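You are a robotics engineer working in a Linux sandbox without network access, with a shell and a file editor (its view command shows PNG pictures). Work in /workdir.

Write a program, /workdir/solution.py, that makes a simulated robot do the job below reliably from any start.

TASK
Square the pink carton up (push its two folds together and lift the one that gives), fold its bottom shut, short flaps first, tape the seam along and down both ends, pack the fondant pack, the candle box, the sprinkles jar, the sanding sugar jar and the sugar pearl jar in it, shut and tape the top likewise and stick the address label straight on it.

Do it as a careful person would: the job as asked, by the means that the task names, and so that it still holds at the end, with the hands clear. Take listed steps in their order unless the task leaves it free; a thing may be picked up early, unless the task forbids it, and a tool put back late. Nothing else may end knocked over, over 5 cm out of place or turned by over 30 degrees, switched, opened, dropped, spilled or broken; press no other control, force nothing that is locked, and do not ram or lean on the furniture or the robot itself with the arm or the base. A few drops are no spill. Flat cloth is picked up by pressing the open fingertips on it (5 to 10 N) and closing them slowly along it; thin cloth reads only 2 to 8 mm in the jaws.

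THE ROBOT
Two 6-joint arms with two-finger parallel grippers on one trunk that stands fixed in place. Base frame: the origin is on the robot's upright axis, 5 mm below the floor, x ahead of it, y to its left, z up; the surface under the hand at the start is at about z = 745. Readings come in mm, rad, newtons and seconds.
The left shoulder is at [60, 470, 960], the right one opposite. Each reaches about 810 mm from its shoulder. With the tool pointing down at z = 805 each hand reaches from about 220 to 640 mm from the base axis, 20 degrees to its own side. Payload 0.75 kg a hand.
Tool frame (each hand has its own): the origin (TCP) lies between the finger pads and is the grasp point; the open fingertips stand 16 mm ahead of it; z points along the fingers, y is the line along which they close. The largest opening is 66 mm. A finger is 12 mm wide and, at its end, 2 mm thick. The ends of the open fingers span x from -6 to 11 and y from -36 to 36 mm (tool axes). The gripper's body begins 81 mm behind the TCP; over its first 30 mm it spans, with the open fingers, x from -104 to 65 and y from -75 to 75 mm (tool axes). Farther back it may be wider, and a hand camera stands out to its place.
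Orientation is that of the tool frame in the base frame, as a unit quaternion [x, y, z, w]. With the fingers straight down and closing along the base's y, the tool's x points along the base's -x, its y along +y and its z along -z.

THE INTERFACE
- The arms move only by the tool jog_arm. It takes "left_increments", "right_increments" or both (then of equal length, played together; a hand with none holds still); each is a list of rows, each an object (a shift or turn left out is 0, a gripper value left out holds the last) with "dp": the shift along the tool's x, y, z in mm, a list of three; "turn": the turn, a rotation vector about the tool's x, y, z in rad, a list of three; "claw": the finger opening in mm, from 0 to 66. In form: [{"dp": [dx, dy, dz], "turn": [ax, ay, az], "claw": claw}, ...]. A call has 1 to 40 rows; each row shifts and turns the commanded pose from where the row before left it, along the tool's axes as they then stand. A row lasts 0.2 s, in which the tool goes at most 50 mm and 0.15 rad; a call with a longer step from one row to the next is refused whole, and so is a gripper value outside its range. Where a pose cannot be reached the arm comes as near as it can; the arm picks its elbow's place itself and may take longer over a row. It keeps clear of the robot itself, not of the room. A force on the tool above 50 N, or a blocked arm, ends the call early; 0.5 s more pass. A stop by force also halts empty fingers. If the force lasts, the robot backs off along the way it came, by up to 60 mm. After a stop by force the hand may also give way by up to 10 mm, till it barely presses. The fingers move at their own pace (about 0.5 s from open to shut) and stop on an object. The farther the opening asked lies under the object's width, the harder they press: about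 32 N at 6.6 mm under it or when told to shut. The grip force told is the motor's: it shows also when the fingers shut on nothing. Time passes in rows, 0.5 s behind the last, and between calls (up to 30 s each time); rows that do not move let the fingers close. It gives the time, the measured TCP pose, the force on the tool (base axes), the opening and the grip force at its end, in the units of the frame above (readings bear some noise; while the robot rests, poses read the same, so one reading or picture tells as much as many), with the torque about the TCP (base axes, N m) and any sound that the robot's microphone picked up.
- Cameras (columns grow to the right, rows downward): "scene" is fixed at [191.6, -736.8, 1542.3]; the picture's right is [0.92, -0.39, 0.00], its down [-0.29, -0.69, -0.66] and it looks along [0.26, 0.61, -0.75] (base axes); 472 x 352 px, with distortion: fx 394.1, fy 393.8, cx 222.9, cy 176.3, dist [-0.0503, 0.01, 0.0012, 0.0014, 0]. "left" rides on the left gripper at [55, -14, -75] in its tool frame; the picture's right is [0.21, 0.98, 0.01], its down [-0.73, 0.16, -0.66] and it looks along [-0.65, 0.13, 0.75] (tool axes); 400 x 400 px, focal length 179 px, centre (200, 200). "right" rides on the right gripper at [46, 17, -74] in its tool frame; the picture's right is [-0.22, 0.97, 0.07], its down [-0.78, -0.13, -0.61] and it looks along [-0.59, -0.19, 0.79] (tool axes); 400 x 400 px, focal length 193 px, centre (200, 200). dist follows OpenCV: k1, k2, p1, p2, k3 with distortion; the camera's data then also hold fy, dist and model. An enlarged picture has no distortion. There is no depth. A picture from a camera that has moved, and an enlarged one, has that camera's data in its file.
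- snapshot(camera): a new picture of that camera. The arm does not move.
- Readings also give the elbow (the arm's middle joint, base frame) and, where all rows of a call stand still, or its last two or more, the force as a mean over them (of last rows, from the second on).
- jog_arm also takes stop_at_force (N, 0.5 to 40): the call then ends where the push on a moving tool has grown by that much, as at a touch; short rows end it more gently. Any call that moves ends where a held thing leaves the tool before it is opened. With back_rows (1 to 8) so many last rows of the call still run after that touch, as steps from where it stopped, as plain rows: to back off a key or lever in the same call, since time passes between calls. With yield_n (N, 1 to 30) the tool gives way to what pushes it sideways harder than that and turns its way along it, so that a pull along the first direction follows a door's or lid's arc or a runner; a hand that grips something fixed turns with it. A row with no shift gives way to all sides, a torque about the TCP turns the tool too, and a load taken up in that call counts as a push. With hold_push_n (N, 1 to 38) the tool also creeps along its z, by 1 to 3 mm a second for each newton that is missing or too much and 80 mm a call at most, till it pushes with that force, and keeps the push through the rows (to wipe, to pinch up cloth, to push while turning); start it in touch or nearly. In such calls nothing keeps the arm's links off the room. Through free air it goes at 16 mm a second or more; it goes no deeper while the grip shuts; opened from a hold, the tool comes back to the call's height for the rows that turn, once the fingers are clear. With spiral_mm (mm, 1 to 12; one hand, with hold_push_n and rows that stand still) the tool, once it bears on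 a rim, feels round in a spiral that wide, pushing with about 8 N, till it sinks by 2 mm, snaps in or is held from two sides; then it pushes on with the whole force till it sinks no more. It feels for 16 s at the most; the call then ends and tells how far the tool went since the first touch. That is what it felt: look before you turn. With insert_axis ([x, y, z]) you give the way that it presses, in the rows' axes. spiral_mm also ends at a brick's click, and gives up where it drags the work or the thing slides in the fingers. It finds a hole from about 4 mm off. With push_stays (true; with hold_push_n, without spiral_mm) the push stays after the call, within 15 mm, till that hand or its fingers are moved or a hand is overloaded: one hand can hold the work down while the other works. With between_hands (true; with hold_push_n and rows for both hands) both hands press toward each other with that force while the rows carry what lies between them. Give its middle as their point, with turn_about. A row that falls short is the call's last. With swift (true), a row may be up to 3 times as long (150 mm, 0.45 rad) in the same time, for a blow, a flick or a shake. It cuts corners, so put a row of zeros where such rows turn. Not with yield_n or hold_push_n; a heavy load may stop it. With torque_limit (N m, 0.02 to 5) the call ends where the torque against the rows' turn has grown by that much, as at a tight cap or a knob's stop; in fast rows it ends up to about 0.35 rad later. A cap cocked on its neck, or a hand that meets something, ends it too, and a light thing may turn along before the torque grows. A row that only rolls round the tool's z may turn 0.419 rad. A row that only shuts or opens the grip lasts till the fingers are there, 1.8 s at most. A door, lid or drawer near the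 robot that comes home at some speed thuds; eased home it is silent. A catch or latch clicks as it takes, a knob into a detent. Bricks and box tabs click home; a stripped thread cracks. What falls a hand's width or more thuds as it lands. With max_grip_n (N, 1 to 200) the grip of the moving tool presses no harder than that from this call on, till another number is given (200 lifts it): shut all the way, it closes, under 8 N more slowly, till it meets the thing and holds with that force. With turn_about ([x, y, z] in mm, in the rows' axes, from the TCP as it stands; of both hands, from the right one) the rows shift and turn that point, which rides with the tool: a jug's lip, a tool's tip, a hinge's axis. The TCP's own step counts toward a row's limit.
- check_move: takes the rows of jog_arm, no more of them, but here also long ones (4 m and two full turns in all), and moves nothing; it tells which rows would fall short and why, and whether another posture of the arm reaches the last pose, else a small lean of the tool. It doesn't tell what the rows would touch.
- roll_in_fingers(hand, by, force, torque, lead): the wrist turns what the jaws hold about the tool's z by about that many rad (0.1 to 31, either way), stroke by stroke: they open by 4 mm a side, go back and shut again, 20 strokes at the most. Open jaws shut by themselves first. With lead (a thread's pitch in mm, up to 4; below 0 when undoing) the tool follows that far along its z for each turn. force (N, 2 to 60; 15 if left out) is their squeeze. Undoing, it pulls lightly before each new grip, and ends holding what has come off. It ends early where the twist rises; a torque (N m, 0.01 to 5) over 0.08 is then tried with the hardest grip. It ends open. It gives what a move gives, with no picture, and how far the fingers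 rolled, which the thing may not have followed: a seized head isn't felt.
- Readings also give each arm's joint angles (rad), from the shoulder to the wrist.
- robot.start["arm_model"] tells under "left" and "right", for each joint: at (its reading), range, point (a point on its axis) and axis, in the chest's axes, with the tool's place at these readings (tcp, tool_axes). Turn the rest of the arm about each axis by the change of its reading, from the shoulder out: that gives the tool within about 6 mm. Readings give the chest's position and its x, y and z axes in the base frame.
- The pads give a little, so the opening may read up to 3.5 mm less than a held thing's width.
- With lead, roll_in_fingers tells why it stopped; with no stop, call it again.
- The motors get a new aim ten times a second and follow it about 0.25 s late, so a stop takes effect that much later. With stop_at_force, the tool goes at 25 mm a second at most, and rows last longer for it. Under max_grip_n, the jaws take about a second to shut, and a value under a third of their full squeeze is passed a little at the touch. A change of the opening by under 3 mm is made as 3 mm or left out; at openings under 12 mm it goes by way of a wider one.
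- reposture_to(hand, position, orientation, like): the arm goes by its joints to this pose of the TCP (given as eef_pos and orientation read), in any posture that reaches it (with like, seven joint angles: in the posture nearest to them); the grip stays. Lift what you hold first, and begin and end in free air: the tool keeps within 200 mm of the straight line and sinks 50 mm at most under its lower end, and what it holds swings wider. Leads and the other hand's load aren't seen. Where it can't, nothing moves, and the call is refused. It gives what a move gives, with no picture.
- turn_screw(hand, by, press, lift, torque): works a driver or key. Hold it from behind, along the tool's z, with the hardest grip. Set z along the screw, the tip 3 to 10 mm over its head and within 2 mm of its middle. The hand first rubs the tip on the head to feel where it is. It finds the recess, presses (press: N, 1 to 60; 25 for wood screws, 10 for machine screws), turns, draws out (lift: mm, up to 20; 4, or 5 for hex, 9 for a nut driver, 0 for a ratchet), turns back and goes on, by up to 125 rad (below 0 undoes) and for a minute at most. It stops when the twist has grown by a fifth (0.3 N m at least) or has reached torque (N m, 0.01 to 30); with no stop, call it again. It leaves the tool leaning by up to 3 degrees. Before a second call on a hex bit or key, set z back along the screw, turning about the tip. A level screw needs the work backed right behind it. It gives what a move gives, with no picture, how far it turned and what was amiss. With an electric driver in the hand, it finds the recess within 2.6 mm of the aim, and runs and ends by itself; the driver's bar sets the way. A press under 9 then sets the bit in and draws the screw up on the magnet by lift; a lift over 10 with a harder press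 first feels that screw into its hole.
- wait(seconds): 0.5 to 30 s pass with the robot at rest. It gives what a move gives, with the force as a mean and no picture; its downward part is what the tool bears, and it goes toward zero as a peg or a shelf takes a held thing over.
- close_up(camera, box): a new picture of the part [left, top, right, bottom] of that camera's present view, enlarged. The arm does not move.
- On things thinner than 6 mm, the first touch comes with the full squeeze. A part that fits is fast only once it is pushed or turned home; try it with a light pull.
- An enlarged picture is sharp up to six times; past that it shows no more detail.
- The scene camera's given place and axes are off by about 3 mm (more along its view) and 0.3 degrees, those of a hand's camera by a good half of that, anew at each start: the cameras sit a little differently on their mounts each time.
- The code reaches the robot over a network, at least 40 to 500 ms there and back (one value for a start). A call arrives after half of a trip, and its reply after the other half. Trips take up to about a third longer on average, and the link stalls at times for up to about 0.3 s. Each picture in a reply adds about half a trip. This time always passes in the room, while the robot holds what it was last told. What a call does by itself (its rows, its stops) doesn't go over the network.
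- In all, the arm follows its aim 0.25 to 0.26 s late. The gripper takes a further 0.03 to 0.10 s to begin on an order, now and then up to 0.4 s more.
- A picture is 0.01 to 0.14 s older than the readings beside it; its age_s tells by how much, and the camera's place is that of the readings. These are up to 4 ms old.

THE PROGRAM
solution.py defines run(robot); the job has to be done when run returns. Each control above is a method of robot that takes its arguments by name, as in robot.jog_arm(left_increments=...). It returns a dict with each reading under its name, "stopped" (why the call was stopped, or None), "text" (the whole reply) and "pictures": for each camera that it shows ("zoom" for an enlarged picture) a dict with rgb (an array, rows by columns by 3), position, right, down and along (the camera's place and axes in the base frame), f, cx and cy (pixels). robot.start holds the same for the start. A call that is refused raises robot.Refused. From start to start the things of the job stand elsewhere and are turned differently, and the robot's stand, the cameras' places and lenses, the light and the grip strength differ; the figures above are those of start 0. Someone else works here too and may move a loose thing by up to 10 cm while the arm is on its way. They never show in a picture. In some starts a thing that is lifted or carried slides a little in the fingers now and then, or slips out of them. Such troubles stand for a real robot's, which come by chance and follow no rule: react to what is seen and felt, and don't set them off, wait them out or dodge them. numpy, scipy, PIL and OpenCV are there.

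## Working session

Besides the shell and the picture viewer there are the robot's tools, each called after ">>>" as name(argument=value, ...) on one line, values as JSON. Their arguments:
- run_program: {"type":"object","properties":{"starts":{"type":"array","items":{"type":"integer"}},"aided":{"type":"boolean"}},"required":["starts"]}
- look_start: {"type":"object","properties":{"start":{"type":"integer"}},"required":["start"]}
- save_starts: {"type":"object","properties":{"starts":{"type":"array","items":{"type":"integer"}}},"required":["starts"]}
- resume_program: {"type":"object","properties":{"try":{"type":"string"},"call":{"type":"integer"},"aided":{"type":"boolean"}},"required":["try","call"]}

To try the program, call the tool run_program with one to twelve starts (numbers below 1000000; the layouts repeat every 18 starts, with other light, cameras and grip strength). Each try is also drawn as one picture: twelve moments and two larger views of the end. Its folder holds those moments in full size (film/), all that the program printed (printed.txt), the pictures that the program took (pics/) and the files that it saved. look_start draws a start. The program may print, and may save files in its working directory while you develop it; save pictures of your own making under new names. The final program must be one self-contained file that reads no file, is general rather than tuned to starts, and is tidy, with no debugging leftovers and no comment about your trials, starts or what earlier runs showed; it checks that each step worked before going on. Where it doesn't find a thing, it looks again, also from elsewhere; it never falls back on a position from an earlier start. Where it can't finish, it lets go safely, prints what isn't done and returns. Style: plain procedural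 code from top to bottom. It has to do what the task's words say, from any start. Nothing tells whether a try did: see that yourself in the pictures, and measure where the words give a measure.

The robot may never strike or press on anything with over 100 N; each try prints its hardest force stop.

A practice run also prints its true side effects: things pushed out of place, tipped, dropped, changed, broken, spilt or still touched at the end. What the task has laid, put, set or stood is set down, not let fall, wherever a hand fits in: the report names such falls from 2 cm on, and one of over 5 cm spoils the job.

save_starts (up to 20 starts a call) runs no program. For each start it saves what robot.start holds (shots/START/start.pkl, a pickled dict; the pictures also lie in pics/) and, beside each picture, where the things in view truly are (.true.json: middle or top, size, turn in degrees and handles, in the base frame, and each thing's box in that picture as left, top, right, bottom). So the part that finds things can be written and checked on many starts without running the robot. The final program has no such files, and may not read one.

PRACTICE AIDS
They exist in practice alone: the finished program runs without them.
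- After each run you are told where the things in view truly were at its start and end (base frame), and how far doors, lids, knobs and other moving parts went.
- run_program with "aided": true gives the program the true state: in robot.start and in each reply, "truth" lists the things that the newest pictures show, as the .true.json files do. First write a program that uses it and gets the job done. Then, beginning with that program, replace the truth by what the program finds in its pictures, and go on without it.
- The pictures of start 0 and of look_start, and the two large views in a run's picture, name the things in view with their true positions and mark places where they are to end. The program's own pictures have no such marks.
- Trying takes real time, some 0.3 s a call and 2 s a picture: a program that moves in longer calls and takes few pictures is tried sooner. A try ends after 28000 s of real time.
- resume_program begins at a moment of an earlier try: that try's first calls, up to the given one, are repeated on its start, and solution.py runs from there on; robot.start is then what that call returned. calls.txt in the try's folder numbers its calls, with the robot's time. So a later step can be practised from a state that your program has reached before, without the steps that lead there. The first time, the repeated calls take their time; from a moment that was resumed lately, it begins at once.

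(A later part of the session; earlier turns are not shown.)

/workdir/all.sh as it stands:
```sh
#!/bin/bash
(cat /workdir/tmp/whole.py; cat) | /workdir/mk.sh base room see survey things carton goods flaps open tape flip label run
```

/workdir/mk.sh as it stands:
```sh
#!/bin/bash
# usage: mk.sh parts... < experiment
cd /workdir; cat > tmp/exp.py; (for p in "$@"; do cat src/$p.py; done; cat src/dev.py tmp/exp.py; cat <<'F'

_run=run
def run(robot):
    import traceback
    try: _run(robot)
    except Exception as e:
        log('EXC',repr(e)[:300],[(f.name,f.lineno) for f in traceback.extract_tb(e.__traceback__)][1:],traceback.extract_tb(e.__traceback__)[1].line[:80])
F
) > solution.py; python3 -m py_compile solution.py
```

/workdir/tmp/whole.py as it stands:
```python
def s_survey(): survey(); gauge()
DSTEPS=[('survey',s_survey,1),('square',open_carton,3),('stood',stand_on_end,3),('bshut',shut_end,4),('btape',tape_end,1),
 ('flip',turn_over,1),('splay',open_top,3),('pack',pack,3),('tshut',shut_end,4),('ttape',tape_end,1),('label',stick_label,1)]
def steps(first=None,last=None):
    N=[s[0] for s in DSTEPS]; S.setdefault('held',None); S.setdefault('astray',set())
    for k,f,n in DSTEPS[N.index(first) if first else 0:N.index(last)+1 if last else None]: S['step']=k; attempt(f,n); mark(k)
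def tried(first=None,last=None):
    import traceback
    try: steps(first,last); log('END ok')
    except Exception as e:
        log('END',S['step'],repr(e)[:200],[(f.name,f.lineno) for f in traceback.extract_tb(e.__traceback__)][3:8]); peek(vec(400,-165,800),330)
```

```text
truly, at the start (base frame, mm): pink carton middle [414.0, -182.0, 746.0], turned -79.0 degrees; fondant pack middle [299.0, 8.0, 760.0], turned -133.0 degrees; pink carton inside top [370.0, -191.0, 822.0], turned -79.0 degrees; candle box middle [408.0, 293.0, 756.0], turned 60.0 degrees; sprinkles jar middle [382.0, 165.0, 778.0], turned 32.0 degrees; sanding sugar jar middle [376.0, 80.0, 778.0], turned 94.0 degrees; sugar pearl jar middle [280.0, 188.0, 778.0], turned -14.0 degrees; address label middle [525.0, 90.0, 819.0], turned -105.0 degrees; pink carton left bottom flap middle [324.0, -164.0, 752.0], turned to 0.0 degrees (shut 90.0, open 0.0); pink carton left wall middle [407.0, -148.0, 752.0], turned to 2.0 degrees (shut 90.0, open 0.0); pink carton front bottom flap middle [327.0, -199.0, 746.0], turned to 0.0 degrees (shut 90.0, open 0.0); label feeder middle [551.0, 83.0, 781.0], turned -105.0 degrees; pink carton left top flap middle [490.0, -131.0, 752.0], turned to 0.0 degrees (shut 90.0, open 0.0); pink carton front top flap middle [501.0, -165.0, 746.0], turned to 0.0 degrees (shut 90.0, open 0.0); pink carton back bottom flap middle [356.0, -346.0, 755.0], turned to 0.0 degrees (shut 90.0, open 0.0); pink carton back wall middle [443.0, -329.0, 755.0], turned to 178.0 degrees (shut 90.0, open 0.0)
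truly, at the end (base frame, mm): pink carton middle [395.0, -236.0, 796.0], turned 165.0 degrees; address label middle [422.0, -152.0, 849.0], turned -103.0 degrees; pink carton front top flap middle [404.0, -199.0, 847.0], turned to 90.2 degrees (shut 90.0, open 0.0); pink carton right top flap middle [344.0, -144.0, 843.0], turned to 90.0 degrees (shut 90.0, open 0.0); pink carton back top flap middle [426.0, -125.0, 847.0], turned to 90.3 degrees (shut 90.0, open 0.0); pink carton back wall middle [436.0, -88.0, 796.0], turned to 89.0 degrees (shut 90.0, open 0.0); label feeder middle [551.0, 83.0, 781.0], turned -105.0 degrees; pink carton right wall middle [307.0, -134.0, 796.0], turned to 91.0 degrees (shut 90.0, open 0.0); pink carton left top flap middle [487.0, -180.0, 843.0], turned to 90.0 degrees (shut 90.0, open 0.0); blue tape gun middle [486.0, -510.0, 773.0], turned 31.0 degrees; pink carton left wall middle [523.0, -190.0, 796.0], turned to 91.0 degrees (shut 90.0, open 0.0)
truly, parts that move: pink carton left bottom flap turns from 90 (shut) to 0 (open) degrees: 0 at the start, -0.2 to 105.2 on the way, 89.7 at the end; pink carton left wall turns from 90 (shut) to 0 (open) degrees: 2 at the start, 2 to 135 on the way, 91 at the end; pink carton front bottom flap turns from 90 (shut) to 0 (open) degrees: 0 at the start, -1.2 to 90.3 on the way, 90 at the end; pink carton left top flap turns from 90 (shut) to 0 (open) degrees: 0 at the start, -95 to 107.6 on the way, 90 at the end; pink carton front top flap turns from 90 (shut) to 0 (open) degrees: 0 at the start, -101.2 to 90.3 on the way, 90.2 at the end; pink carton back bottom flap turns from 90 (shut) to 0 (open) degrees: 0 at the start, -2 to 90.3 on the way, 90 at the end; pink carton back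 wall turns from 90 (shut) to 0 (open) degrees: 178 at the start, 45 to 178 on the way, 89 at the end; pink carton right bottom flap turns from 90 (shut) to 0 (open) degrees: -0 at the start, -0 to 156.3 on the way, 89.7 at the end
The carton is packed, taped and labelled.

start 131: the program ran to its end; ended at 1270 s after 688 calls; force stops 0; side effects: none; picture: runs/158_start131/film.png
truly, at the start (base frame, mm): fondant pack middle [351.0, 80.0, 756.0], turned 67.0 degrees; pink carton inside top [488.0, -233.0, 820.0], turned -129.0 degrees; candle box middle [327.0, -70.0, 753.0], turned -95.0 degrees; sprinkles jar middle [473.0, -67.0, 778.0], turned -144.0 degrees; sanding sugar jar middle [361.0, 177.0, 778.0], turned -167.0 degrees; sugar pearl jar middle [435.0, 39.0, 778.0], turned 125.0 degrees; address label middle [580.0, -49.0, 817.0], turned -101.0 degrees; pink carton back bottom flap middle [359.0, -322.0, 752.0], turned to 0.0 degrees (shut 90.0, open 0.0); pink carton front bottom flap middle [454.0, -205.0, 743.0], turned to 0.0 degrees (shut 90.0, open 0.0); pink carton right bottom flap middle [340.0, -352.0, 746.0], turned to -0.0 degrees (shut 90.0, open 0.0); pink carton left bottom flap middle [479.0, -180.0, 750.0], turned to 0.0 degrees (shut 90.0, open 0.0); pink carton back wall middle [428.0, -378.0, 752.0], turned to 178.0 degrees (shut 90.0, open 0.0); pink carton right wall middle [406.0, -405.0, 746.0], turned to 2.0 degrees (shut 90.0, open 0.0); pink carton left wall middle [545.0, -234.0, 750.0], turned to 2.0 degrees (shut 90.0, open 0.0); pink carton back top flap middle [498.0, -434.0, 752.0], turned to 0.0 degrees (shut 90.0, open 0.0); pink carton right top flap middle [472.0, -458.0, 746.0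], turned to -0.0 degrees (shut 90.0, open 0.0)
truly, at the end (base frame, mm): pink carton middle [394.0, -239.0, 794.0], turned 165.0 degrees; address label middle [426.0, -162.0, 846.0], turned -104.0 degrees; pink carton front top flap middle [404.0, -202.0, 844.0], turned to 90.3 degrees (shut 90.0, open 0.0); pink carton right top flap middle [346.0, -148.0, 841.0], turned to 90.0 degrees (shut 90.0, open 0.0); pink carton back top flap middle [430.0, -129.0, 844.0], turned to 90.3 degrees (shut 90.0, open 0.0); pink carton back wall middle [441.0, -92.0, 794.0], turned to 87.7 degrees (shut 90.0, open 0.0); pink carton right wall middle [309.0, -136.0, 794.0], turned to 92.3 degrees (shut 90.0, open 0.0); pink carton left top flap middle [489.0, -183.0, 841.0], turned to 90.0 degrees (shut 90.0, open 0.0); pink carton left wall middle [525.0, -195.0, 794.0], turned to 92.3 degrees (shut 90.0, open 0.0); label feeder middle [606.0, -54.0, 779.0], turned -101.0 degrees; blue tape gun middle [469.0, -622.0, 771.0], turned -19.0 degrees
truly, parts that move: pink carton back bottom flap turns from 90 (shut) to 0 (open) degrees: 0 at the start, 0 to 90.3 on the way, 90 at the end; pink carton front bottom flap turns from 90 (shut) to 0 (open) degrees: 0 at the start, -1.5 to 90.3 on the way, 90 at the end; pink carton right bottom flap turns from 90 (shut) to 0 (open) degrees: -0 at the start, -0 to 157.3 on the way, 89.7 at the end; pink carton left bottom flap turns from 90 (shut) to 0 (open) degrees: 0 at the start, -0.7 to 106 on the way, 89.7 at the end; pink carton back wall turns from 90 (shut) to 0 (open) degrees: 178 at the start, 45 to 178 on the way, 87.7 at the end; pink carton right wall turns from 90 (shut) to 0 (open) degrees: 2 at the start, 2 to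 135 on the way, 92.3 at the end; pink carton left wall turns from 90 (shut) to 0 (open) degrees: 2 at the start, 2 to 135 on the way, 92.3 at the end; pink carton back top flap turns from 90 (shut) to 0 (open) degrees: 0 at the start, -109.4 to 90.3 on the way, 90.3 at the end
The carton is packed, taped and labelled.

start 132: the program ran to its end; ended at 1372 s after 766 calls; force stops 1, the hardest at 50 N; side effects: none; picture: runs/158_start132/film.png
truly, at the start (base frame, mm): pink carton middle [432.0, -75.0, 740.0], turned -91.0 degrees; fondant pack middle [306.0, 216.0, 754.0], turned 5.0 degrees; pink carton inside top [387.0, -74.0, 817.0], turned -91.0 degrees; candle box middle [445.0, 246.0, 751.0], turned 86.0 degrees; sprinkles jar middle [333.0, 128.0, 772.0], turned -109.0 degrees; sanding sugar jar middle [458.0, 92.0, 772.0], turned 113.0 degrees; sugar pearl jar middle [368.0, 320.0, 772.0], turned 46.0 degrees; address label middle [582.0, 206.0, 813.0], turned -80.0 degrees; pink carton front bottom flap middle [343.0, -73.0, 740.0], turned to 0.0 degrees (shut 90.0, open 0.0); pink carton left bottom flap middle [348.0, -38.0, 747.0], turned to 0.0 degrees (shut 90.0, open 0.0); pink carton back bottom flap middle [339.0, -223.0, 749.0], turned to 0.0 degrees (shut 90.0, open 0.0); pink carton left wall middle [433.0, -40.0, 747.0], turned to 2.0 degrees (shut 90.0, open 0.0); pink carton back wall middle [428.0, -225.0, 749.0], turned to 178.0 degrees (shut 90.0, open 0.0); label feeder middle [608.0, 210.0, 776.0], turned -80.0 degrees; pink carton left top flap middle [518.0, -42.0, 747.0], turned to 0.0 degrees (shut 90.0, open 0.0); pink carton front top flap middle [521.0, -77.0, 740.0], turned to 0.0 degrees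 (shut 90.0, open 0.0)
truly, at the end (base frame, mm): pink carton middle [370.0, -249.0, 791.0], turned 166.0 degrees; candle box middle [393.0, -180.0, 785.0], turned 75.0 degrees; sprinkles jar middle [450.0, -226.0, 779.0], turned -63.0 degrees; sanding sugar jar middle [466.0, -161.0, 779.0], turned 156.0 degrees; address label middle [582.0, 206.0, 813.0], turned -80.0 degrees; pink carton front top flap middle [377.0, -223.0, 868.0], turned to 45.9 degrees (shut 90.0, open 0.0); pink carton back top flap middle [408.0, -105.0, 879.0], turned to 6.1 degrees (shut 90.0, open 0.0); pink carton right top flap middle [318.0, -157.0, 839.0], turned to 87.0 degrees (shut 90.0, open 0.0); pink carton back wall middle [409.0, -101.0, 791.0], turned to 89.6 degrees (shut 90.0, open 0.0); pink carton right wall middle [281.0, -147.0, 791.0], turned to 90.4 degrees (shut 90.0, open 0.0); pink carton left top flap middle [512.0, -207.0, 873.0], turned to -23.0 degrees (shut 90.0, open 0.0); label feeder middle [608.0, 210.0, 776.0], turned -80.0 degrees; pink carton left wall middle [498.0, -203.0, 791.0], turned to 90.4 degrees (shut 90.0, open 0.0)
truly, parts that move: pink carton front bottom flap turns from 90 (shut) to 0 (open) degrees: 0 at the start, -1.1 to 90.3 on the way, 90 at the end; pink carton left bottom flap turns from 90 (shut) to 0 (open) degrees: 0 at the start, 0 to 106.1 on the way, 89.7 at the end; pink carton back bottom flap turns from 90 (shut) to 0 (open) degrees: 0 at the start, -1.5 to 90.3 on the way, 90 at the end; pink carton left wall turns from 90 (shut) to 0 (open) degrees: 2 at the start, 2 to 135 on the way, 90.4 at the end; pink carton back wall turns from 90 (shut) to 0 (open) degrees: 178 at the start, 45 to 178 on the way, 89.6 at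 the end; pink carton left top flap turns from 90 (shut) to 0 (open) degrees: 0 at the start, -92.8 to 2.3 on the way, -23 at the end; pink carton front top flap turns from 90 (shut) to 0 (open) degrees: 0 at the start, -103.2 to 90.3 on the way, 45.9 at the end; pink carton back top flap turns from 90 (shut) to 0 (open) degrees: 0 at the start, -114.3 to 41.7 on the way, 6.1 at the end
Stopped: the carton could not be set in its place. Not done: folding its top, taping its top, sticking the label on.

start 133: the program ran to its end; ended at 1237 s after 662 calls; force stops 0; side effects: none; picture: runs/158_start133/film.png
truly, at the start (base frame, mm): pink carton middle [411.0, -173.0, 744.0], turned -92.0 degrees; fondant pack middle [413.0, 122.0, 758.0], turned -153.0 degrees; pink carton inside top [367.0, -172.0, 820.0], turned -92.0 degrees; candle box middle [309.0, 222.0, 754.0], turned 11.0 degrees; sprinkles jar middle [503.0, 12.0, 779.0], turned -62.0 degrees; sanding sugar jar middle [394.0, 273.0, 779.0], turned 174.0 degrees; sugar pearl jar middle [382.0, 28.0, 779.0], turned -52.0 degrees; address label middle [533.0, 121.0, 817.0], turned -92.0 degrees; label feeder middle [559.0, 120.0, 779.0], turned -92.0 degrees; pink carton left bottom flap middle [327.0, -135.0, 750.0], turned to 0.0 degrees (shut 90.0, open 0.0); pink carton front bottom flap middle [322.0, -170.0, 744.0], turned to 0.0 degrees (shut 90.0, open 0.0); pink carton left wall middle [412.0, -138.0, 750.0], turned to 2.0 degrees (shut 90.0, open 0.0); pink carton back bottom flap middle [317.0, -320.0, 753.0], turned to 0.0 degrees (shut 90.0, open 0.0); pink carton left top flap middle [497.0, -141.0, 750.0], turned to 0.0 degrees (shut 90.0, open 0.0); pink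 carton back wall middle [406.0, -323.0, 753.0], turned to 178.0 degrees (shut 90.0, open 0.0); pink carton front top flap middle [500.0, -177.0, 744.0], turned to 0.0 degrees (shut 90.0, open 0.0)
truly, at the end (base frame, mm): pink carton middle [396.0, -246.0, 794.0], turned 165.0 degrees; address label middle [424.0, -162.0, 847.0], turned -104.0 degrees; pink carton front top flap middle [406.0, -209.0, 845.0], turned to 90.2 degrees (shut 90.0, open 0.0); pink carton right top flap middle [346.0, -152.0, 841.0], turned to 90.0 degrees (shut 90.0, open 0.0); pink carton back top flap middle [428.0, -134.0, 845.0], turned to 90.3 degrees (shut 90.0, open 0.0); label feeder middle [559.0, 120.0, 779.0], turned -92.0 degrees; pink carton back wall middle [438.0, -98.0, 794.0], turned to 89.8 degrees (shut 90.0, open 0.0); pink carton right wall middle [309.0, -142.0, 794.0], turned to 90.2 degrees (shut 90.0, open 0.0); pink carton left top flap middle [488.0, -191.0, 841.0], turned to 90.0 degrees (shut 90.0, open 0.0); blue tape gun middle [418.0, -561.0, 771.0], turned -6.0 degrees; pink carton left wall middle [525.0, -201.0, 794.0], turned to 90.2 degrees (shut 90.0, open 0.0)
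truly, parts that move: pink carton left bottom flap turns from 90 (shut) to 0 (open) degrees: 0 at the start, -0.1 to 106.3 on the way, 89.7 at the end; pink carton front bottom flap turns from 90 (shut) to 0 (open) degrees: 0 at the start, -1.1 to 90.4 on the way, 90 at the end; pink carton left wall turns from 90 (shut) to 0 (open) degrees: 2 at the start, 2 to 135 on the way, 90.2 at the end; pink carton back bottom flap turns from 90 (shut) to 0 (open) degrees: 0 at the start, -3 to 90.3 on the way, 90 at the end; pink carton left top flap turns from 90 (shut) to 0 (open) degrees: 0 at the start, -92.9 to 102.1 on the way, 90 at the end; pink carton back wall turns from 90 (shut) to 0 (open) degrees: 178 at the start, 45 to 178 on the way, 89.8 at the end; pink carton front top flap turns from 90 (shut) to 0 (open) degrees: 0 at the start, -101.3 to 90.3 on the way, 90.2 at the end; pink carton right bottom flap turns from 90 (shut) to 0 (open) degrees: -0 at the start, -0 to 154.4 on the way, 89.7 at the end
The carton is packed, taped and labelled.

start 134: the program ran to its end; ended at 1381 s after 760 calls; force stops 0; side effects: none; picture: runs/158_start134/film.png
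truly, at the start (base frame, mm): fondant pack middle [339.0, -40.0, 760.0], turned -94.0 degrees; pink carton inside top [484.0, -271.0, 821.0], turned -98.0 degrees; candle box middle [327.0, 94.0, 755.0], turned 73.0 degrees; sprinkles jar middle [426.0, 39.0, 780.0], turned 176.0 degrees; sanding sugar jar middle [406.0, -61.0, 780.0], turned -87.0 degrees; sugar pearl jar middle [475.0, 134.0, 780.0], turned 33.0 degrees; address label middle [574.0, -16.0, 818.0], turned -116.0 degrees; pink carton back bottom flap middle [419.0, -413.0, 754.0], turned to 0.0 degrees (shut 90.0, open 0.0); pink carton front bottom flap middle [440.0, -265.0, 745.0], turned to 0.0 degrees (shut 90.0, open 0.0); pink carton left bottom flap middle [448.0, -231.0, 751.0], turned to 0.0 degrees (shut 90.0, open 0.0); pink carton back wall middle [507.0, -426.0, 754.0], turned to 178.0 degrees (shut 90.0, open 0.0); pink carton left wall middle [533.0, -242.0, 751.0], turned to 2.0 degrees (shut 90.0, open 0.0); label feeder middle [597.0, -27.0, 780.0], turned -116.0 degrees; pink carton left top flap middle [617.0, -254.0, 751.0], turned to 0.0 degrees (shut 90.0, open 0.0); pink carton back top flap middle [595.0, -438.0, 754.0], turned to 0.0 degrees (shut 90.0, open 0.0); pink carton front top flap middle [616.0, -289.0, 745.0], turned to 0.0 degrees (shut 90.0, open 0.0)
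truly, at the end (base frame, mm): pink carton middle [395.0, -299.0, 795.0], turned 165.0 degrees; fondant pack middle [564.0, 172.0, 760.0], turned -91.0 degrees; pink carton inside top [414.0, -225.0, 751.0], turned 165.0 degrees; candle box middle [345.0, 99.0, 755.0], turned 63.0 degrees; sprinkles jar middle [325.0, 194.0, 780.0], turned -169.0 degrees; sanding sugar jar middle [395.0, 174.0, 780.0], turned -70.0 degrees; sugar pearl jar middle [475.0, 134.0, 780.0], turned 33.0 degrees; address label middle [574.0, -16.0, 818.0], turned -116.0 degrees; pink carton front top flap middle [387.0, -327.0, 870.0], turned to -50.4 degrees (shut 90.0, open 0.0); pink carton right top flap middle [277.0, -189.0, 867.0], turned to -49.2 degrees (shut 90.0, open 0.0); pink carton right wall middle [305.0, -196.0, 795.0], turned to 89.4 degrees (shut 90.0, open 0.0); pink carton front bottom flap middle [404.0, -262.0, 745.0], turned to 90.2 degrees (shut 90.0, open 0.0); pink carton right bottom flap middle [342.0, -205.0, 749.0], turned to 89.9 degrees (shut 90.0, open 0.0); pink carton left top flap middle [548.0, -259.0, 869.0], turned to -45.3 degrees (shut 90.0, open 0.0); pink carton back top flap middle [440.0, -119.0, 868.0], turned to -55.0 degrees (shut 90.0, open 0.0); pink carton back wall middle [432.0, -150.0, 795.0], turned to 90.6 degrees (shut 90.0, open 0.0)
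truly, parts that move: pink carton back bottom flap turns from 90 (shut) to 0 (open) degrees: 0 at the start, -1.8 to 90.3 on the way, 90.2 at the end; pink carton front bottom flap turns from 90 (shut) to 0 (open) degrees: 0 at the start, -0.4 to 90.3 on the way, 90.2 at the end; pink carton left bottom flap turns from 90 (shut) to 0 (open) degrees: 0 at the start, -0.4 to 105.4 on the way, 89.9 at the end; pink carton back wall turns from 90 (shut) to 0 (open) degrees: 178 at the start, 45 to 178 on the way, 90.6 at the end; pink carton left wall turns from 90 (shut) to 0 (open) degrees: 2 at the start, 2 to 135 on the way, 89.4 at the end; pink carton left top flap turns from 90 (shut) to 0 (open) degrees: 0 at the start, -92.7 to 0.6 on the way, -45.3 at the end; pink carton back top flap turns from 90 (shut) to 0 (open) degrees: 0 at the start, -109.5 to 3.6 on the way, -55 at the end; pink carton front top flap turns from 90 (shut) to 0 (open) degrees: 0 at the start, -101.7 to 12.1 on the way, -50.4 at the end
Stopped: no room could be made on the table. Not done: packing the goods, folding its top, taping its top, sticking the label on.

start 140: the program ran to its end; ended at 1068 s after 637 calls; force stops 0; side effects: none; picture: runs/158_start140/film.png
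truly, at the start (base frame, mm): pink carton middle [473.0, -90.0, 732.0], turned -79.0 degrees; fondant pack middle [280.0, 221.0, 746.0], turned -92.0 degrees; pink carton inside top [429.0, -98.0, 809.0], turned -79.0 degrees; candle box middle [330.0, 50.0, 742.0], turned -164.0 degrees; sprinkles jar middle [558.0, 78.0, 764.0], turned 86.0 degrees; sanding sugar jar middle [363.0, 173.0, 764.0], turned -157.0 degrees; sugar pearl jar middle [389.0, 277.0, 764.0], turned -97.0 degrees; address label middle [533.0, 176.0, 806.0], turned -83.0 degrees; label feeder middle [558.0, 179.0, 768.0], turned -83.0 degrees; pink carton left bottom flap middle [383.0, -71.0, 739.0], turned to 0.0 degrees (shut 90.0, open 0.0); pink carton front bottom flap middle [385.0, -106.0, 732.0], turned to 0.0 degrees (shut 90.0, open 0.0); pink carton left wall middle [466.0, -55.0, 739.0], turned to 2.0 degrees (shut 90.0, open 0.0); pink carton back bottom flap middle [413.0, -254.0, 742.0], turned to 0.0 degrees (shut 90.0, open 0.0); pink carton back wall middle [500.0, -237.0, 742.0], turned to 178.0 degrees (shut 90.0, open 0.0); pink carton left top flap middle [550.0, -40.0, 739.0], turned to 0.0 degrees (shut 90.0, open 0.0); pink carton front top flap middle [560.0, -74.0, 732.0], turned to 0.0 degrees (shut 90.0, open 0.0)
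truly, at the end (base frame, mm): pink carton middle [396.0, -243.0, 783.0], turned 163.0 degrees; address label middle [429.0, -158.0, 836.0], turned -106.0 degrees; pink carton front top flap middle [407.0, -206.0, 834.0], turned to 90.2 degrees (shut 90.0, open 0.0); pink carton right top flap middle [349.0, -148.0, 830.0], turned to 90.0 degrees (shut 90.0, open 0.0); pink carton back top flap middle [431.0, -132.0, 834.0], turned to 90.3 degrees (shut 90.0, open 0.0); label feeder middle [558.0, 179.0, 768.0], turned -83.0 degrees; pink carton back wall middle [442.0, -96.0, 783.0], turned to 89.6 degrees (shut 90.0, open 0.0); pink carton right wall middle [312.0, -137.0, 783.0], turned to 90.4 degrees (shut 90.0, open 0.0); pink carton left top flap middle [490.0, -190.0, 830.0], turned to 90.0 degrees (shut 90.0, open 0.0); pink carton left wall middle [526.0, -202.0, 783.0], turned to 90.4 degrees (shut 90.0, open 0.0); blue tape gun middle [529.0, -523.0, 760.0], turned 12.0 degrees
truly, parts that move: pink carton left bottom flap turns from 90 (shut) to 0 (open) degrees: 0 at the start, -0.5 to 106.9 on the way, 89.7 at the end; pink carton front bottom flap turns from 90 (shut) to 0 (open) degrees: 0 at the start, -1.4 to 90.3 on the way, 90 at the end; pink carton left wall turns from 90 (shut) to 0 (open) degrees: 2 at the start, 2 to 135 on the way, 90.4 at the end; pink carton back bottom flap turns from 90 (shut) to 0 (open) degrees: 0 at the start, -2.9 to 90.4 on the way, 90 at the end; pink carton back wall turns from 90 (shut) to 0 (open) degrees: 178 at the start, 45 to 178 on the way, 89.6 at the end; pink carton left top flap turns from 90 (shut) to 0 (open) degrees: 0 at the start, -94.2 to 108.3 on the way, 90 at the end; pink carton front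 top flap turns from 90 (shut) to 0 (open) degrees: 0 at the start, -99.6 to 90.3 on the way, 90.2 at the end; pink carton back top flap turns from 90 (shut) to 0 (open) degrees: 0 at the start, -110.5 to 90.3 on the way, 90.3 at the end
The carton is packed, taped and labelled.
```

View /workdir/runs/158_start134/film.png

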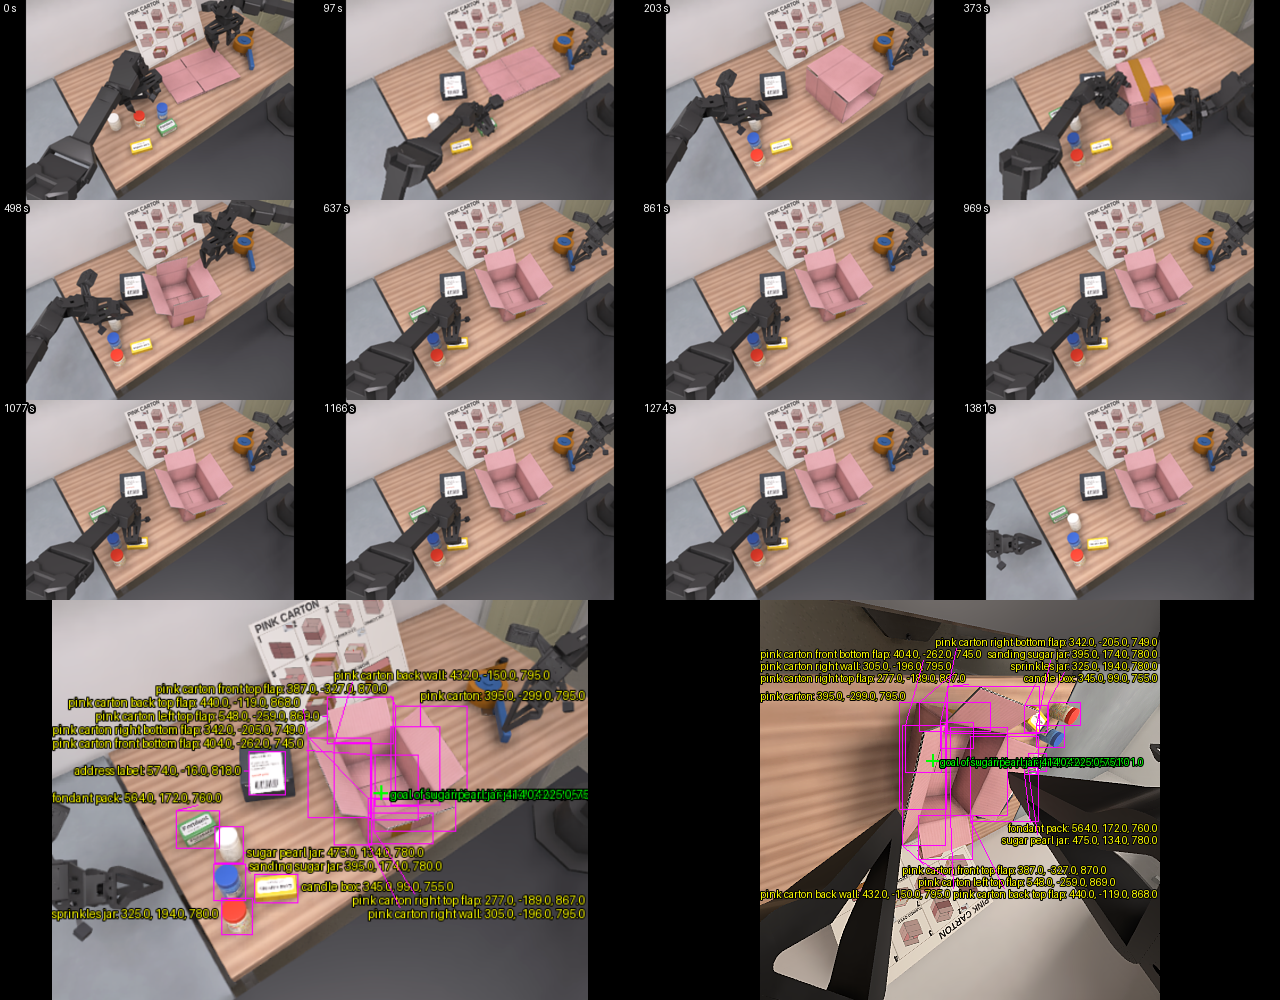

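View /workdir/runs/158_start129/film.png

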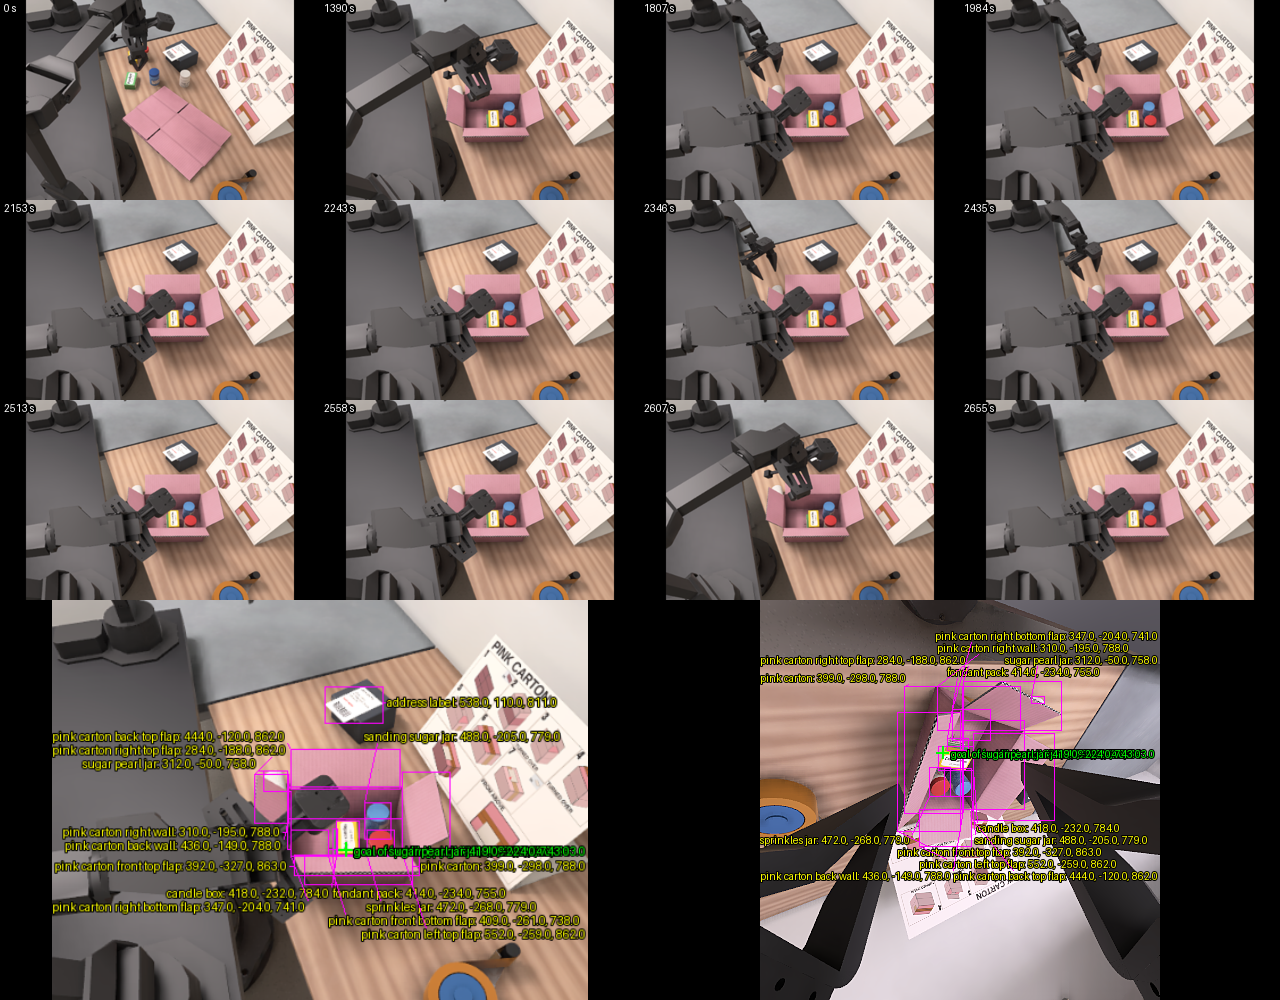

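View /workdir/runs/158_start132/film.png

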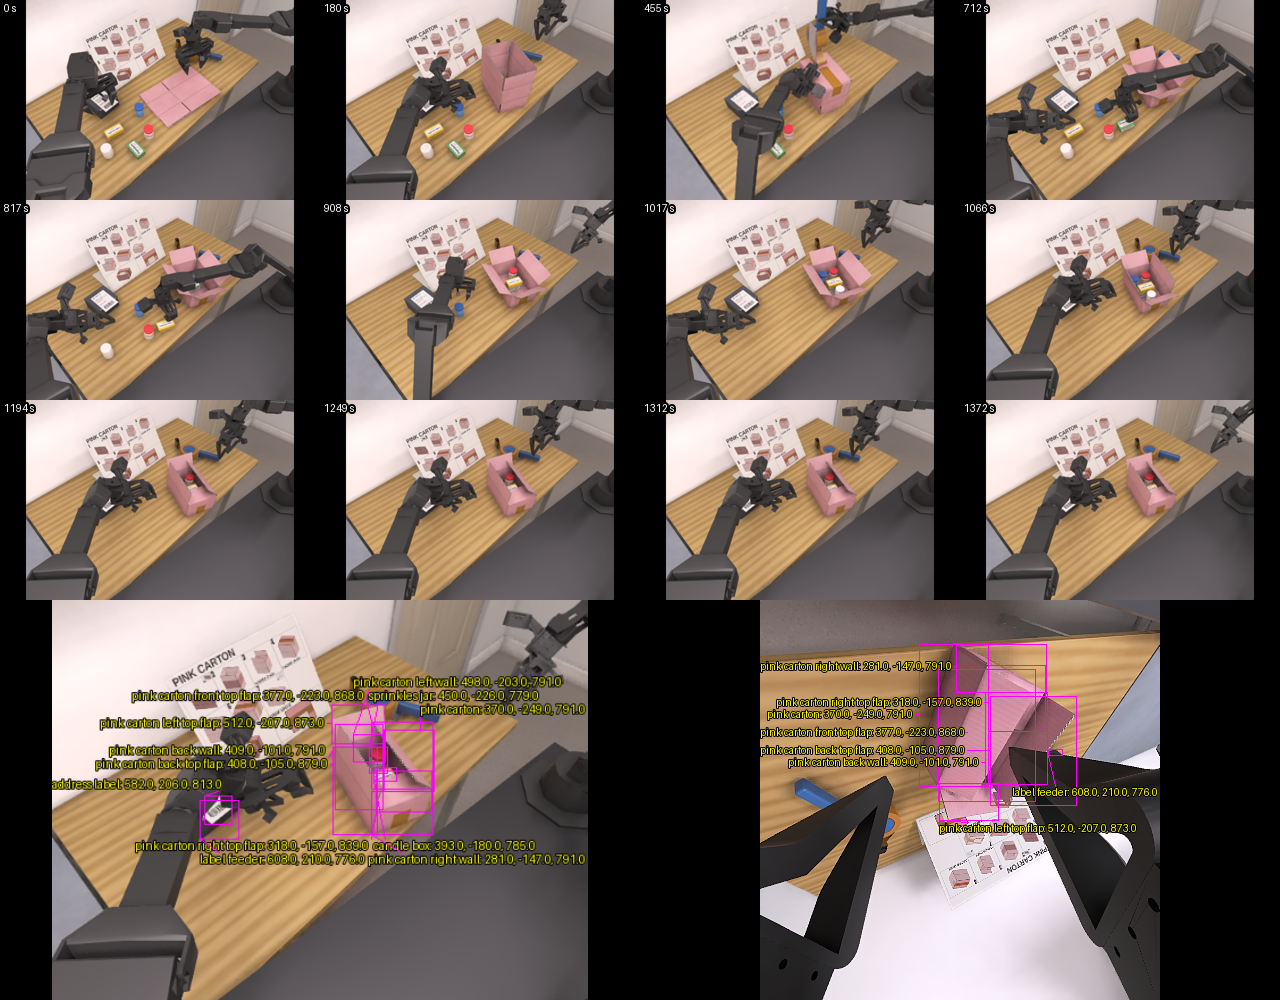

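```bash
cd /workdir && echo "def run(robot): dev_begin(robot); tried('survey','tshut')" | ./all.sh; cat src/carton.py; cat src/flaps.py
```

```text
# ---------------------------------------------------------------- seeing the carton

FLAPS = ("near", "left", "far", "right")


def tube_faces(folds, corner=90, open_below=True):
    """The carton about its middle: x along the seam, z along the tube; the upper flaps are folded in as given."""
    side = 76.7 * heading(corner)
    corners = [vec(-111.7, 0, 0) - side, vec(-111.7, 0, 0) + side, vec(111.7, 0, 0) + side, vec(111.7, 0, 0) - side]
    faces = [] if open_below else [corners - 49 * UP]
    for i, fold in enumerate(folds):
        p, q, hinge = corners[i], corners[(i + 1) % 4], (48, 52)[i % 2] * UP
        along = unit(q - p)
        ray, low = 74 * spin(along, fold) @ UP, hinge + (73 if open_below else 1) * UP
        faces += [(p - low, q - low, q + hinge, p + hinge),
                  hinge + np.array([p + 4 * along, q - 4 * along, q - 4 * along + ray, p + 4 * along + ray])]
    return np.array(faces)


def lying_faces(x, y, yaw, corner):
    """The carton lying on a long wall, whose middle is at x, y."""
    faces = tube_faces((0, 0, 0, 0), corner) + 78.2 * heading(corner)
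    return faces @ np.array([heading(yaw), UP, heading(yaw + 90)]) + (x, y, S["table"])


def standing_faces(x, y, yaw, corner, *folds):
    return tube_faces(folds, corner, S["height"] > 150) @ spin(UP, yaw).T + (x, y, S["table"] + S["height"] - 50.5)


def match_carton(shape, first, spread):
    """Fit shape(numbers) to the pink in new pictures. Gives the numbers, and whether they fit well."""
    views, first, spread = [snap(camera) for camera in HANDS + ("scene",)], np.array(first, float), np.array(spread, float)
    maps = [pink(view, 0.05) for view in views]
    gains = [np.nan_to_num(shown - 0.4) / (covered(view, shape(*first)).sum() + 3000) for view, shown in zip(views, maps)]

    def overlap(numbers):
        faces = shape(*numbers)
        return sum(gain[covered(view, faces) > 0].sum() for view, gain in zip(views, gains))

    def scene(numbers):
        faces = shape(*numbers)
        return [(view, faces) for view in views]

    nudges = np.pad(lattice((-1, 1, 3), (-1, 1, 3), (-0.6, 0.6, 3)), ((0, 0), (0, len(first) - 3)))
    fits = []
    for steps in ((20, 12, 8, 5), (80, 50, 35, 20, 20, 12, 12, 8, 5)):
        numbers = first
        for step in steps:
            numbers = max(numbers + step * nudges, key=overlap)
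        for fold in np.eye(len(first))[4:]:
            merits = {by: overlap(numbers + by * fold) - abs(by) / 8000 - (abs(numbers @ fold + by) > 95) for by in range(-130, 91, 10)}
            numbers = numbers + fold * max(merits, key=merits.get)
        numbers = fit(scene, numbers, spread, maps, (8, 6, 4, 3, 2))[0]
        inside, around = agreement(views, maps, shape(*numbers))
        carton_log(shape, numbers, views, inside, around, '')
        fits.append((numbers, inside > 0.45 and around < 0.1, inside - around))
        if fits[0][1] and np.linalg.norm((numbers - first)[:2]) < 30:
            break
    return max(fits, key=lambda one: one[1:])[:2]


def stand_back(hands=HANDS):
    """Take the hands up and aside, to where their cameras see the work place."""
    places = {"left": vec(330, 290 if S["carton blocks"] else 130, 290), "right": vec(260, -380, 300)}
    travel(**{hand: onto(hand, looking(places[hand] + S["table"] * UP, S["work"] + vec(0, -30, 60), 0)) for hand in hands})


def see_flat_carton():
    S["flat"], found = match_carton(lambda *numbers: flat_faces(*numbers, S["table"]), S["flat"], (12, 12, 5))
    if not found:
        raise Failed("the flat carton is not to be seen")


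def carton_box():
    """The middle between the upper hinges of the standing carton, the way along its seam and the way to the left."""
    x, y, yaw = S["standing"][:3]
    return vec(x, y, S["table"] + S["height"]), heading(yaw), heading(yaw + 90)


def locate_carton():
    S["standing"], found = match_carton(standing_faces, np.r_[S["standing"][:3], 90, S["folds"]], (12, 12, 5, 3, 5, 5, 5, 5))
    if not found:
        raise Failed("the carton does not stand as it should")
    return carton_box()


def see_carton():
    top = carton_box()[0]
    travel(right=onto("right", looking(top + (-90, -60, 225), top, 0)))
    return locate_carton()


# ---------------------------------------------------------------- the flaps

def flap_hinge(box, flap):
    """The way out of the carton at an upper flap, the way along its hinge, the hinge's middle and its length."""
    C, a, m = box
    return {"near": (-a, m, C - 111.5 * a - 3.5 * UP, 146), "far": (a, m, C + 111.5 * a - 3.5 * UP, 146),
            "left": (m, a, C + 76.5 * m, 220), "right": (-m, a, C - 76.5 * m, 220)}[flap]


def on_flap(box, flap, angle, radius, R, along=0.0, face=1, press=0.0, claw=0, finger=0):
    """A way point with the fingertips on a flap that is folded in by `angle`, on its outer (1) or inner (-1) face.

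    `along` is the place along the hinge, ahead or to the left; `finger` picks one fingertip of an open hand."""
    out, side, hinge, _ = flap_hinge(box, flap)
    s, c = np.sin(np.radians(angle)), np.cos(np.radians(angle))
    normal = face * (c * out + s * UP)
    tip = hinge + along * side + radius * (c * UP - s * out) + 3 * normal
    return way(tip - R @ vec(0, finger * (claw / 2 + 1), TIP), R, claw, -press * normal)


def raised(point, by):
    return dict(point, p=point["p"] + (by * UP if np.isscalar(by) else by), push=None)


def pushing(point, push):
    return dict(point, push=np.r_[push, 0, 0, 0])


def slant(direction, pitch):
    return unit(direction) * np.cos(np.radians(pitch)) - UP * np.sin(np.radians(pitch))


def hooked(direction):
    """Tool axes that slant down in that direction with one finger above the other, so that its pad faces downward."""
    return aim(slant(direction, 48), x=np.cross(UP, direction))


def set_carton(within=9, aside=0):
    """Draw the standing carton by its right flap to the work place, or so far to the right of it."""
    goal = S["work"] - (0, aside, 0)
    for attempt in range(6):
        box = C, a, m = see_carton()
        shift_by, turn_by = (goal - C) * (1, 1, 0), wrap(S["yaw"] - bearing(a))
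        if max(np.linalg.norm(shift_by), 2.6 * abs(turn_by)) < within + 1.5 * attempt:
            return box
        fold, swing = min(S["standing"][7], 0), []
        p = C - 76.5 * m + 55 * spin(a, -fold) @ UP
        for t in np.linspace(0, 1, 6):
            Q = spin(UP, turn_by * t)
            swing.append(way(C + shift_by * t + Q @ (p - C), Q @ spin(a, -fold) @ aim((0.3 * (Q @ a)[0] + fold / 80) * a - UP, x=-a)))
        before, after = [raised(point, -65 * point["R"][:, 2]) for point in (swing[0], swing[-1])]
        travel(right=onto("right", dict(before, claw=60), *swing))
        move(right=[swing[0], way(claw=0), way()] + swing + [way(), way(claw=40), way(), after], speed=80, turn=0.08)
        stand_back(["right"])
        S["standing"][:3] = *goal[:2], S["yaw"]
    raise Failed("the carton could not be set in its place")


def splay(flap):
    """Bend an upper flap outward with one hand, while the other one holds the carton by a short flap."""
    box = _, a, m = carton_box()
    hand, other = HANDS if flap in ("left", "near") else HANDS[::-1]
    held, most = "far" if flap == "near" else "near", 100 if flap in HANDS else 85
    out, _, _, length = flap_hinge(box, flap)
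    R = {"left": aim(0.4 * a - m - UP, x=-UP), "right": aim(0.6 * m - UP, x=-UP)}
    arc = [on_flap(box, flap, angle, radius, R[hand], -50 * (flap in HANDS), -1, press) for angle, radius, press in
           ((25, 70, 0), (10, 55, 0), (-0.3 * most, 48, 2), (-0.6 * most, 48, 3),
            (-0.8 * most, 48, 4), (-most, 48, 5), (-0.5 * most, 52, 0))]
    angle = S["standing"][4 + FLAPS.index(held)]
    if angle > -15:
        grip = on_flap(box, held, angle, 48, aim(-0.8 * SIDE[other] * m - UP, x=-SIDE[other] * m), 15 * SIDE[other], 0, 0, 40)
        off = raised(grip, -70 * grip["R"][:, 2])
    else:
        grip, off = on_flap(box, held, angle, 14, R[other], face=-1), on_flap(box, held, 15, 70, R[other])
    travel(**{hand: [onto(hand, raised(arc[0], 45), *arc), arc[0]], other: [onto(other, raised(off, 30), grip), off]})
    move(**{other: [grip, way(claw=0), way()]}, speed=80)
    move(**{hand: arc[1:-1], other: [pushing(way(), -press * out * length / 220) for press in (3.5, 3.5, 2.5, 1.5)]}, speed=70)
    rep(); peek(carton_box()[0], 240)
    move(**{hand: [arc[-1], raised(arc[-1], 70)], other: [way(), way(claw=off["claw"]), off, raised(off, 30)]}, speed=100)
    S["folds"][FLAPS.index(flap)] = -0.5 * most
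    stand_back()


def open_top():
    """Bend all four upper flaps outward till they stay clear of the gripper."""
    for _ in range(10):
        set_carton()
        upright = [flap for flap in ("left", "right", "near", "far") if S["standing"][4 + FLAPS.index(flap)] > -30]
        if not upright:
            return
        splay(upright[0])
    raise Failed("the top flaps do not stay open")


def erect():
    """Set the carton in its place, and stand the long flaps up if they lean outward."""
    for beyond in (10, 22, 34, None):
        box = _, _, m = set_carton(9 if S["height"] > 150 else 14)
        if beyond is None or (S["standing"][[5, 7]] > (-13, -24)).all():
            return box
        arcs = {hand: [on_flap(box, hand, angle, radius, aim(-SIDE[hand] * m - 0.45 * UP, x=-UP), press=press, claw=50)
                       for angle, radius, press in ((-75, 100, 0), (-55, 55, 1), (-25, 55, 3), (beyond, 55, 4), (-40, 60, 0))]
                for hand in HANDS}
        travel(**{hand: [onto(hand, raised(arc[0], 90), *arc), arc[0]] for hand, arc in arcs.items()})
        move(**{hand: arc[1:] + [raised(arc[-1], 130)] for hand, arc in arcs.items()}, speed=70)
        S["folds"][[1, 3]] = -12
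        stand_back()


def fold_far_flap():
    """Hold the carton by its near flap, draw the far one in, and take that end's edge between the right fingers."""
    box = _, a, m = S["box"] = erect()
    start, R = min(S["standing"][4], S["standing"][6], 0) - 5, aim(-0.8 * m - UP, x=-m)
    gather = ((start - 20, 65 - start / 2, 0), (start, 58, 0.5), (0, 55, 1))
    hold = [on_flap(box, "near", angle, radius, R, 15, 1, press, 50, 1) for angle, radius, press in gather]
    hold.append(on_flap(box, "near", 3, 55, R, 15))
    pull = [on_flap(box, "far", angle, radius, aim(np.interp(angle, (-40, 75), (0.5, 0)) * m - UP, x=m), -8, 1, press, 50, 1)
            for angle, radius, press in gather + ((25, 58, 2), (50, 58, 3), (80, 54, 4), (110, 50, 4))]
    travel(left=[onto("left", raised(hold[0], 50), *hold), hold[0]], right=[onto("right", raised(pull[0], 50), *pull), pull[0]])
    move(left=hold[1:] + [way()] * 3, right=pull[1:3], speed=60)
    move(left=[pushing(hold[-1], press * a) for press in (2, 2.5, 1.5, 0)], right=pull[3:], speed=60)
    tips(); peek(carton_box()[0], 240)
    move(right=[raised(pull[-1], 80), astride(12, 66, 56), astride(14, 0, 56)], speed=80)
    if S["height"] > 150:
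        move(right=[astride(16, -30, 60, 4), astride(8, -30, 19, 4)] + [astride(8, -30, 19, 4)] * 10, speed=60)
        tips(); peek(carton_box()[0], 240)
        move(right=[astride(16, -26, 48), astride(20, -16, 48, 1)], speed=40)      # nearly level, the flap keeps the carton square
    else:
        move(right=[astride(16, -20, 60, 12), astride(20, -20, 48, 12)], speed=60)
    tips(); peek(carton_box()[0], 240); mark('far')
    travel(left=[way(claw=40), way(), way(hold[-1]["p"] - 60 * R[:, 2])])


def astride(inside, height, claw, press=0):
    """A way point with one of the right fingers outside the far wall and the other over the far flap."""
    C, a, m = S["box"]
    return way(C + (111.5 - inside) * a + (height + TIP - 3.5) * UP, aim(-UP, x=m), claw, -press * UP)


def fork(angle, radius, along, ahead, down, roll=0, claw=66):
    """A way point with one of the left fingers on the near flap and the other one outside the left flap."""
    C, a, _ = S["box"]
    line = slant(a, np.interp(C[0] + S["height"], (450, 490), (34, 24)))      # steeper where the arms' platform is near
    R = spin(line, roll) @ aim(line, x=-UP)
    return pushing(on_flap(S["box"], "near", angle, radius, R, along, claw=claw, finger=-1), ahead * a - down * UP)


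def rolled_fork():
    """Way points that fold the left flap halfway with the outer finger, so that it keeps the far flap down."""
    return [fork(95, 47, along, 0, 10, roll, claw)
            for along, roll, claw in ((22, 0, 66), (30, 15, 66), (30, 50, 66), (30, 75, 56), (30, 85, 50))]


def fold_near_flap():
    """Push the near flap in. The far one cannot be creased far in over the goods, so there it is held down."""
    aside = np.clip(38 - S["standing"][5], 30, 54)
    push = [fork(*step) for step in ((-25, 65, aside, 0, 0), (0, 62, aside, 2, 0), (25, 62, aside - 3, 3.5, 1),
                                     (50, 62, aside / 2 + 11, 3.5, 2), (75, 56, 25, 2, 4), (94, 48, 23, 1, 12))]
    travel(left=[onto("left", raised(push[0], 60), *push), push[0]])
    move(left=push[1:], speed=60)
    if S["height"] < 150:
        press_on("left", rolled_fork(), speed=40)
        move(left=pushing(way(), -10 * UP))
    else:
        move(left=fork(94, 48, 15, 1, 14), speed=40)
    tips(); peek(S["box"][0], 240); mark('fork')
    move(right=[astride(16, -20, 60), astride(16, 10, 60), astride(16, 90, 60)], speed=80)


def fold_right_flap():
    """Fold the right flap over the short ones, and draw the left hand out as it comes down.

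    The upper finger ends on the flap and the lower one at the wall, where it keeps the carton from sliding."""
    box = _, a, m = S["box"]
    arc = [on_flap(box, "right", angle, radius, hooked(m), -62, 1, press, 66, 1) for angle, radius, press in
           ((-35, 62, 0), (0, 53, 2), (25, 48, 4), (50, 42, 5), (65, 39, 6), (75, 39, 8), (90, 42, 12))]
    travel(right=[onto("right", raised(arc[0], 70), *arc), arc[0]])
    if S["height"] < 150:
        move(right=arc[1:-2], speed=60)
        rep(); peek(carton_box()[0], 240); mark('right')
        move(left=rolled_fork()[::-1], speed=40)
    else:       # the empty carton slides easily
        move(right=arc[1:-2], left=[pushing(way(), -back * m - 14 * UP) for back in (2, 3.5, 4, 3)], speed=60)
    rep(); peek(carton_box()[0], 240)
    p = aimed("left")[0]
    move(left=[way(p + 3 * UP - 15 * a, claw=66), way(p - 50 * a + 10 * UP), way(p - 75 * a + 28 * UP)], right=arc[-2:], speed=60)
    travel(left=way(aimed("left")[0] + 60 * UP + 40 * m))
    S["folds"] = vec(90, 0, 90, 90)
    mark('out')


def fold_left_flap():
    box = _, a, _ = locate_carton()
    if S["standing"][[4, 6]].min() < 55:
        raise Failed("the short flaps did not stay under the long ones")
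    start = S["standing"][5]
    fold = [on_flap(box, "left", angle, 58, hooked(spin(UP, -40) @ a), -80, 1, press) for angle, press in
            zip(np.r_[start - 35, np.linspace(start, 90, 5)], (0, 1, 3, 4, 5, 8))]
    travel(left=[onto("left", raised(fold[0], 70), *fold), fold[0]])
    move(left=fold[1:], speed=60)
    rep('crease')


def hold_seam(beyond):
    """Set the left finger so far beyond the seam that its pad holds both long flaps; the right hand holds them meanwhile."""
    S["folds"] = vec(90, 90, 90, 50)
    box = _, a, _ = see_carton()
    both = [on_flap(box, "right", angle, 46, aim(-UP, x=-a), 10, 1, press, 66, -1)
            for angle, press in ((15, 0), (45, 2), (70, 5), (90, 14))]
    travel(right=[onto("right", raised(both[0], 70), *both), both[0]])
    move(right=both[1:], speed=60)
    S["folds"][:] = 90
    box = _, a, _ = locate_carton()
    hold = on_flap(box, "left", 90, 76.5 + beyond, hooked(spin(UP, -40) @ a), -88, 1, 12, 66, 1)
    travel(left=[way(), way(aimed("left")[0] + 35 * UP - 5 * a), raised(hold, 60 * UP - 14 * a), raised(hold, 20 * UP - 10 * a)], speed=80)
    travel(left=raised(hold, 10), speed=40)
    move(left=[raised(hold, 0), hold, hold], speed=40)
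    rep('hold'); peek(carton_box()[0], 240)
    travel(right=[way(), raised(both[-1], 100)])


def shut_end():
    """Fold the upper flaps, the short ones first, and leave the left hand on the left one."""
    fold_far_flap()
    fold_near_flap()
    fold_right_flap()
    fold_left_flap()
    travel(right=[way()] + [way(aimed("right")[0] + up * UP - back * S["box"][2]) for up, back in ((30, 30), (90, 120))])


def hold_shut():
    """Get both long flaps under the left finger."""
    beyond = 7
    for _ in range(4):
        hold_seam(beyond)
        see_carton()
        left, right = S["standing"][[5, 7]]
        if min(left, right) > 70:
            return stand_back(["right"])
        beyond += 4 * np.sign(left - right)
        lift_left_hand()
        S["folds"] = vec(90, 50, 90, 50)
        fold_left_flap()
    raise Failed("the long flaps could not be held shut")


def lift_left_hand():
    p, (_, a, m) = aimed("left")[0], carton_box()
    travel(left=[way(), way(p + 25 * UP - 25 * a), way(p + 110 * UP - 40 * a + 60 * m)])
```

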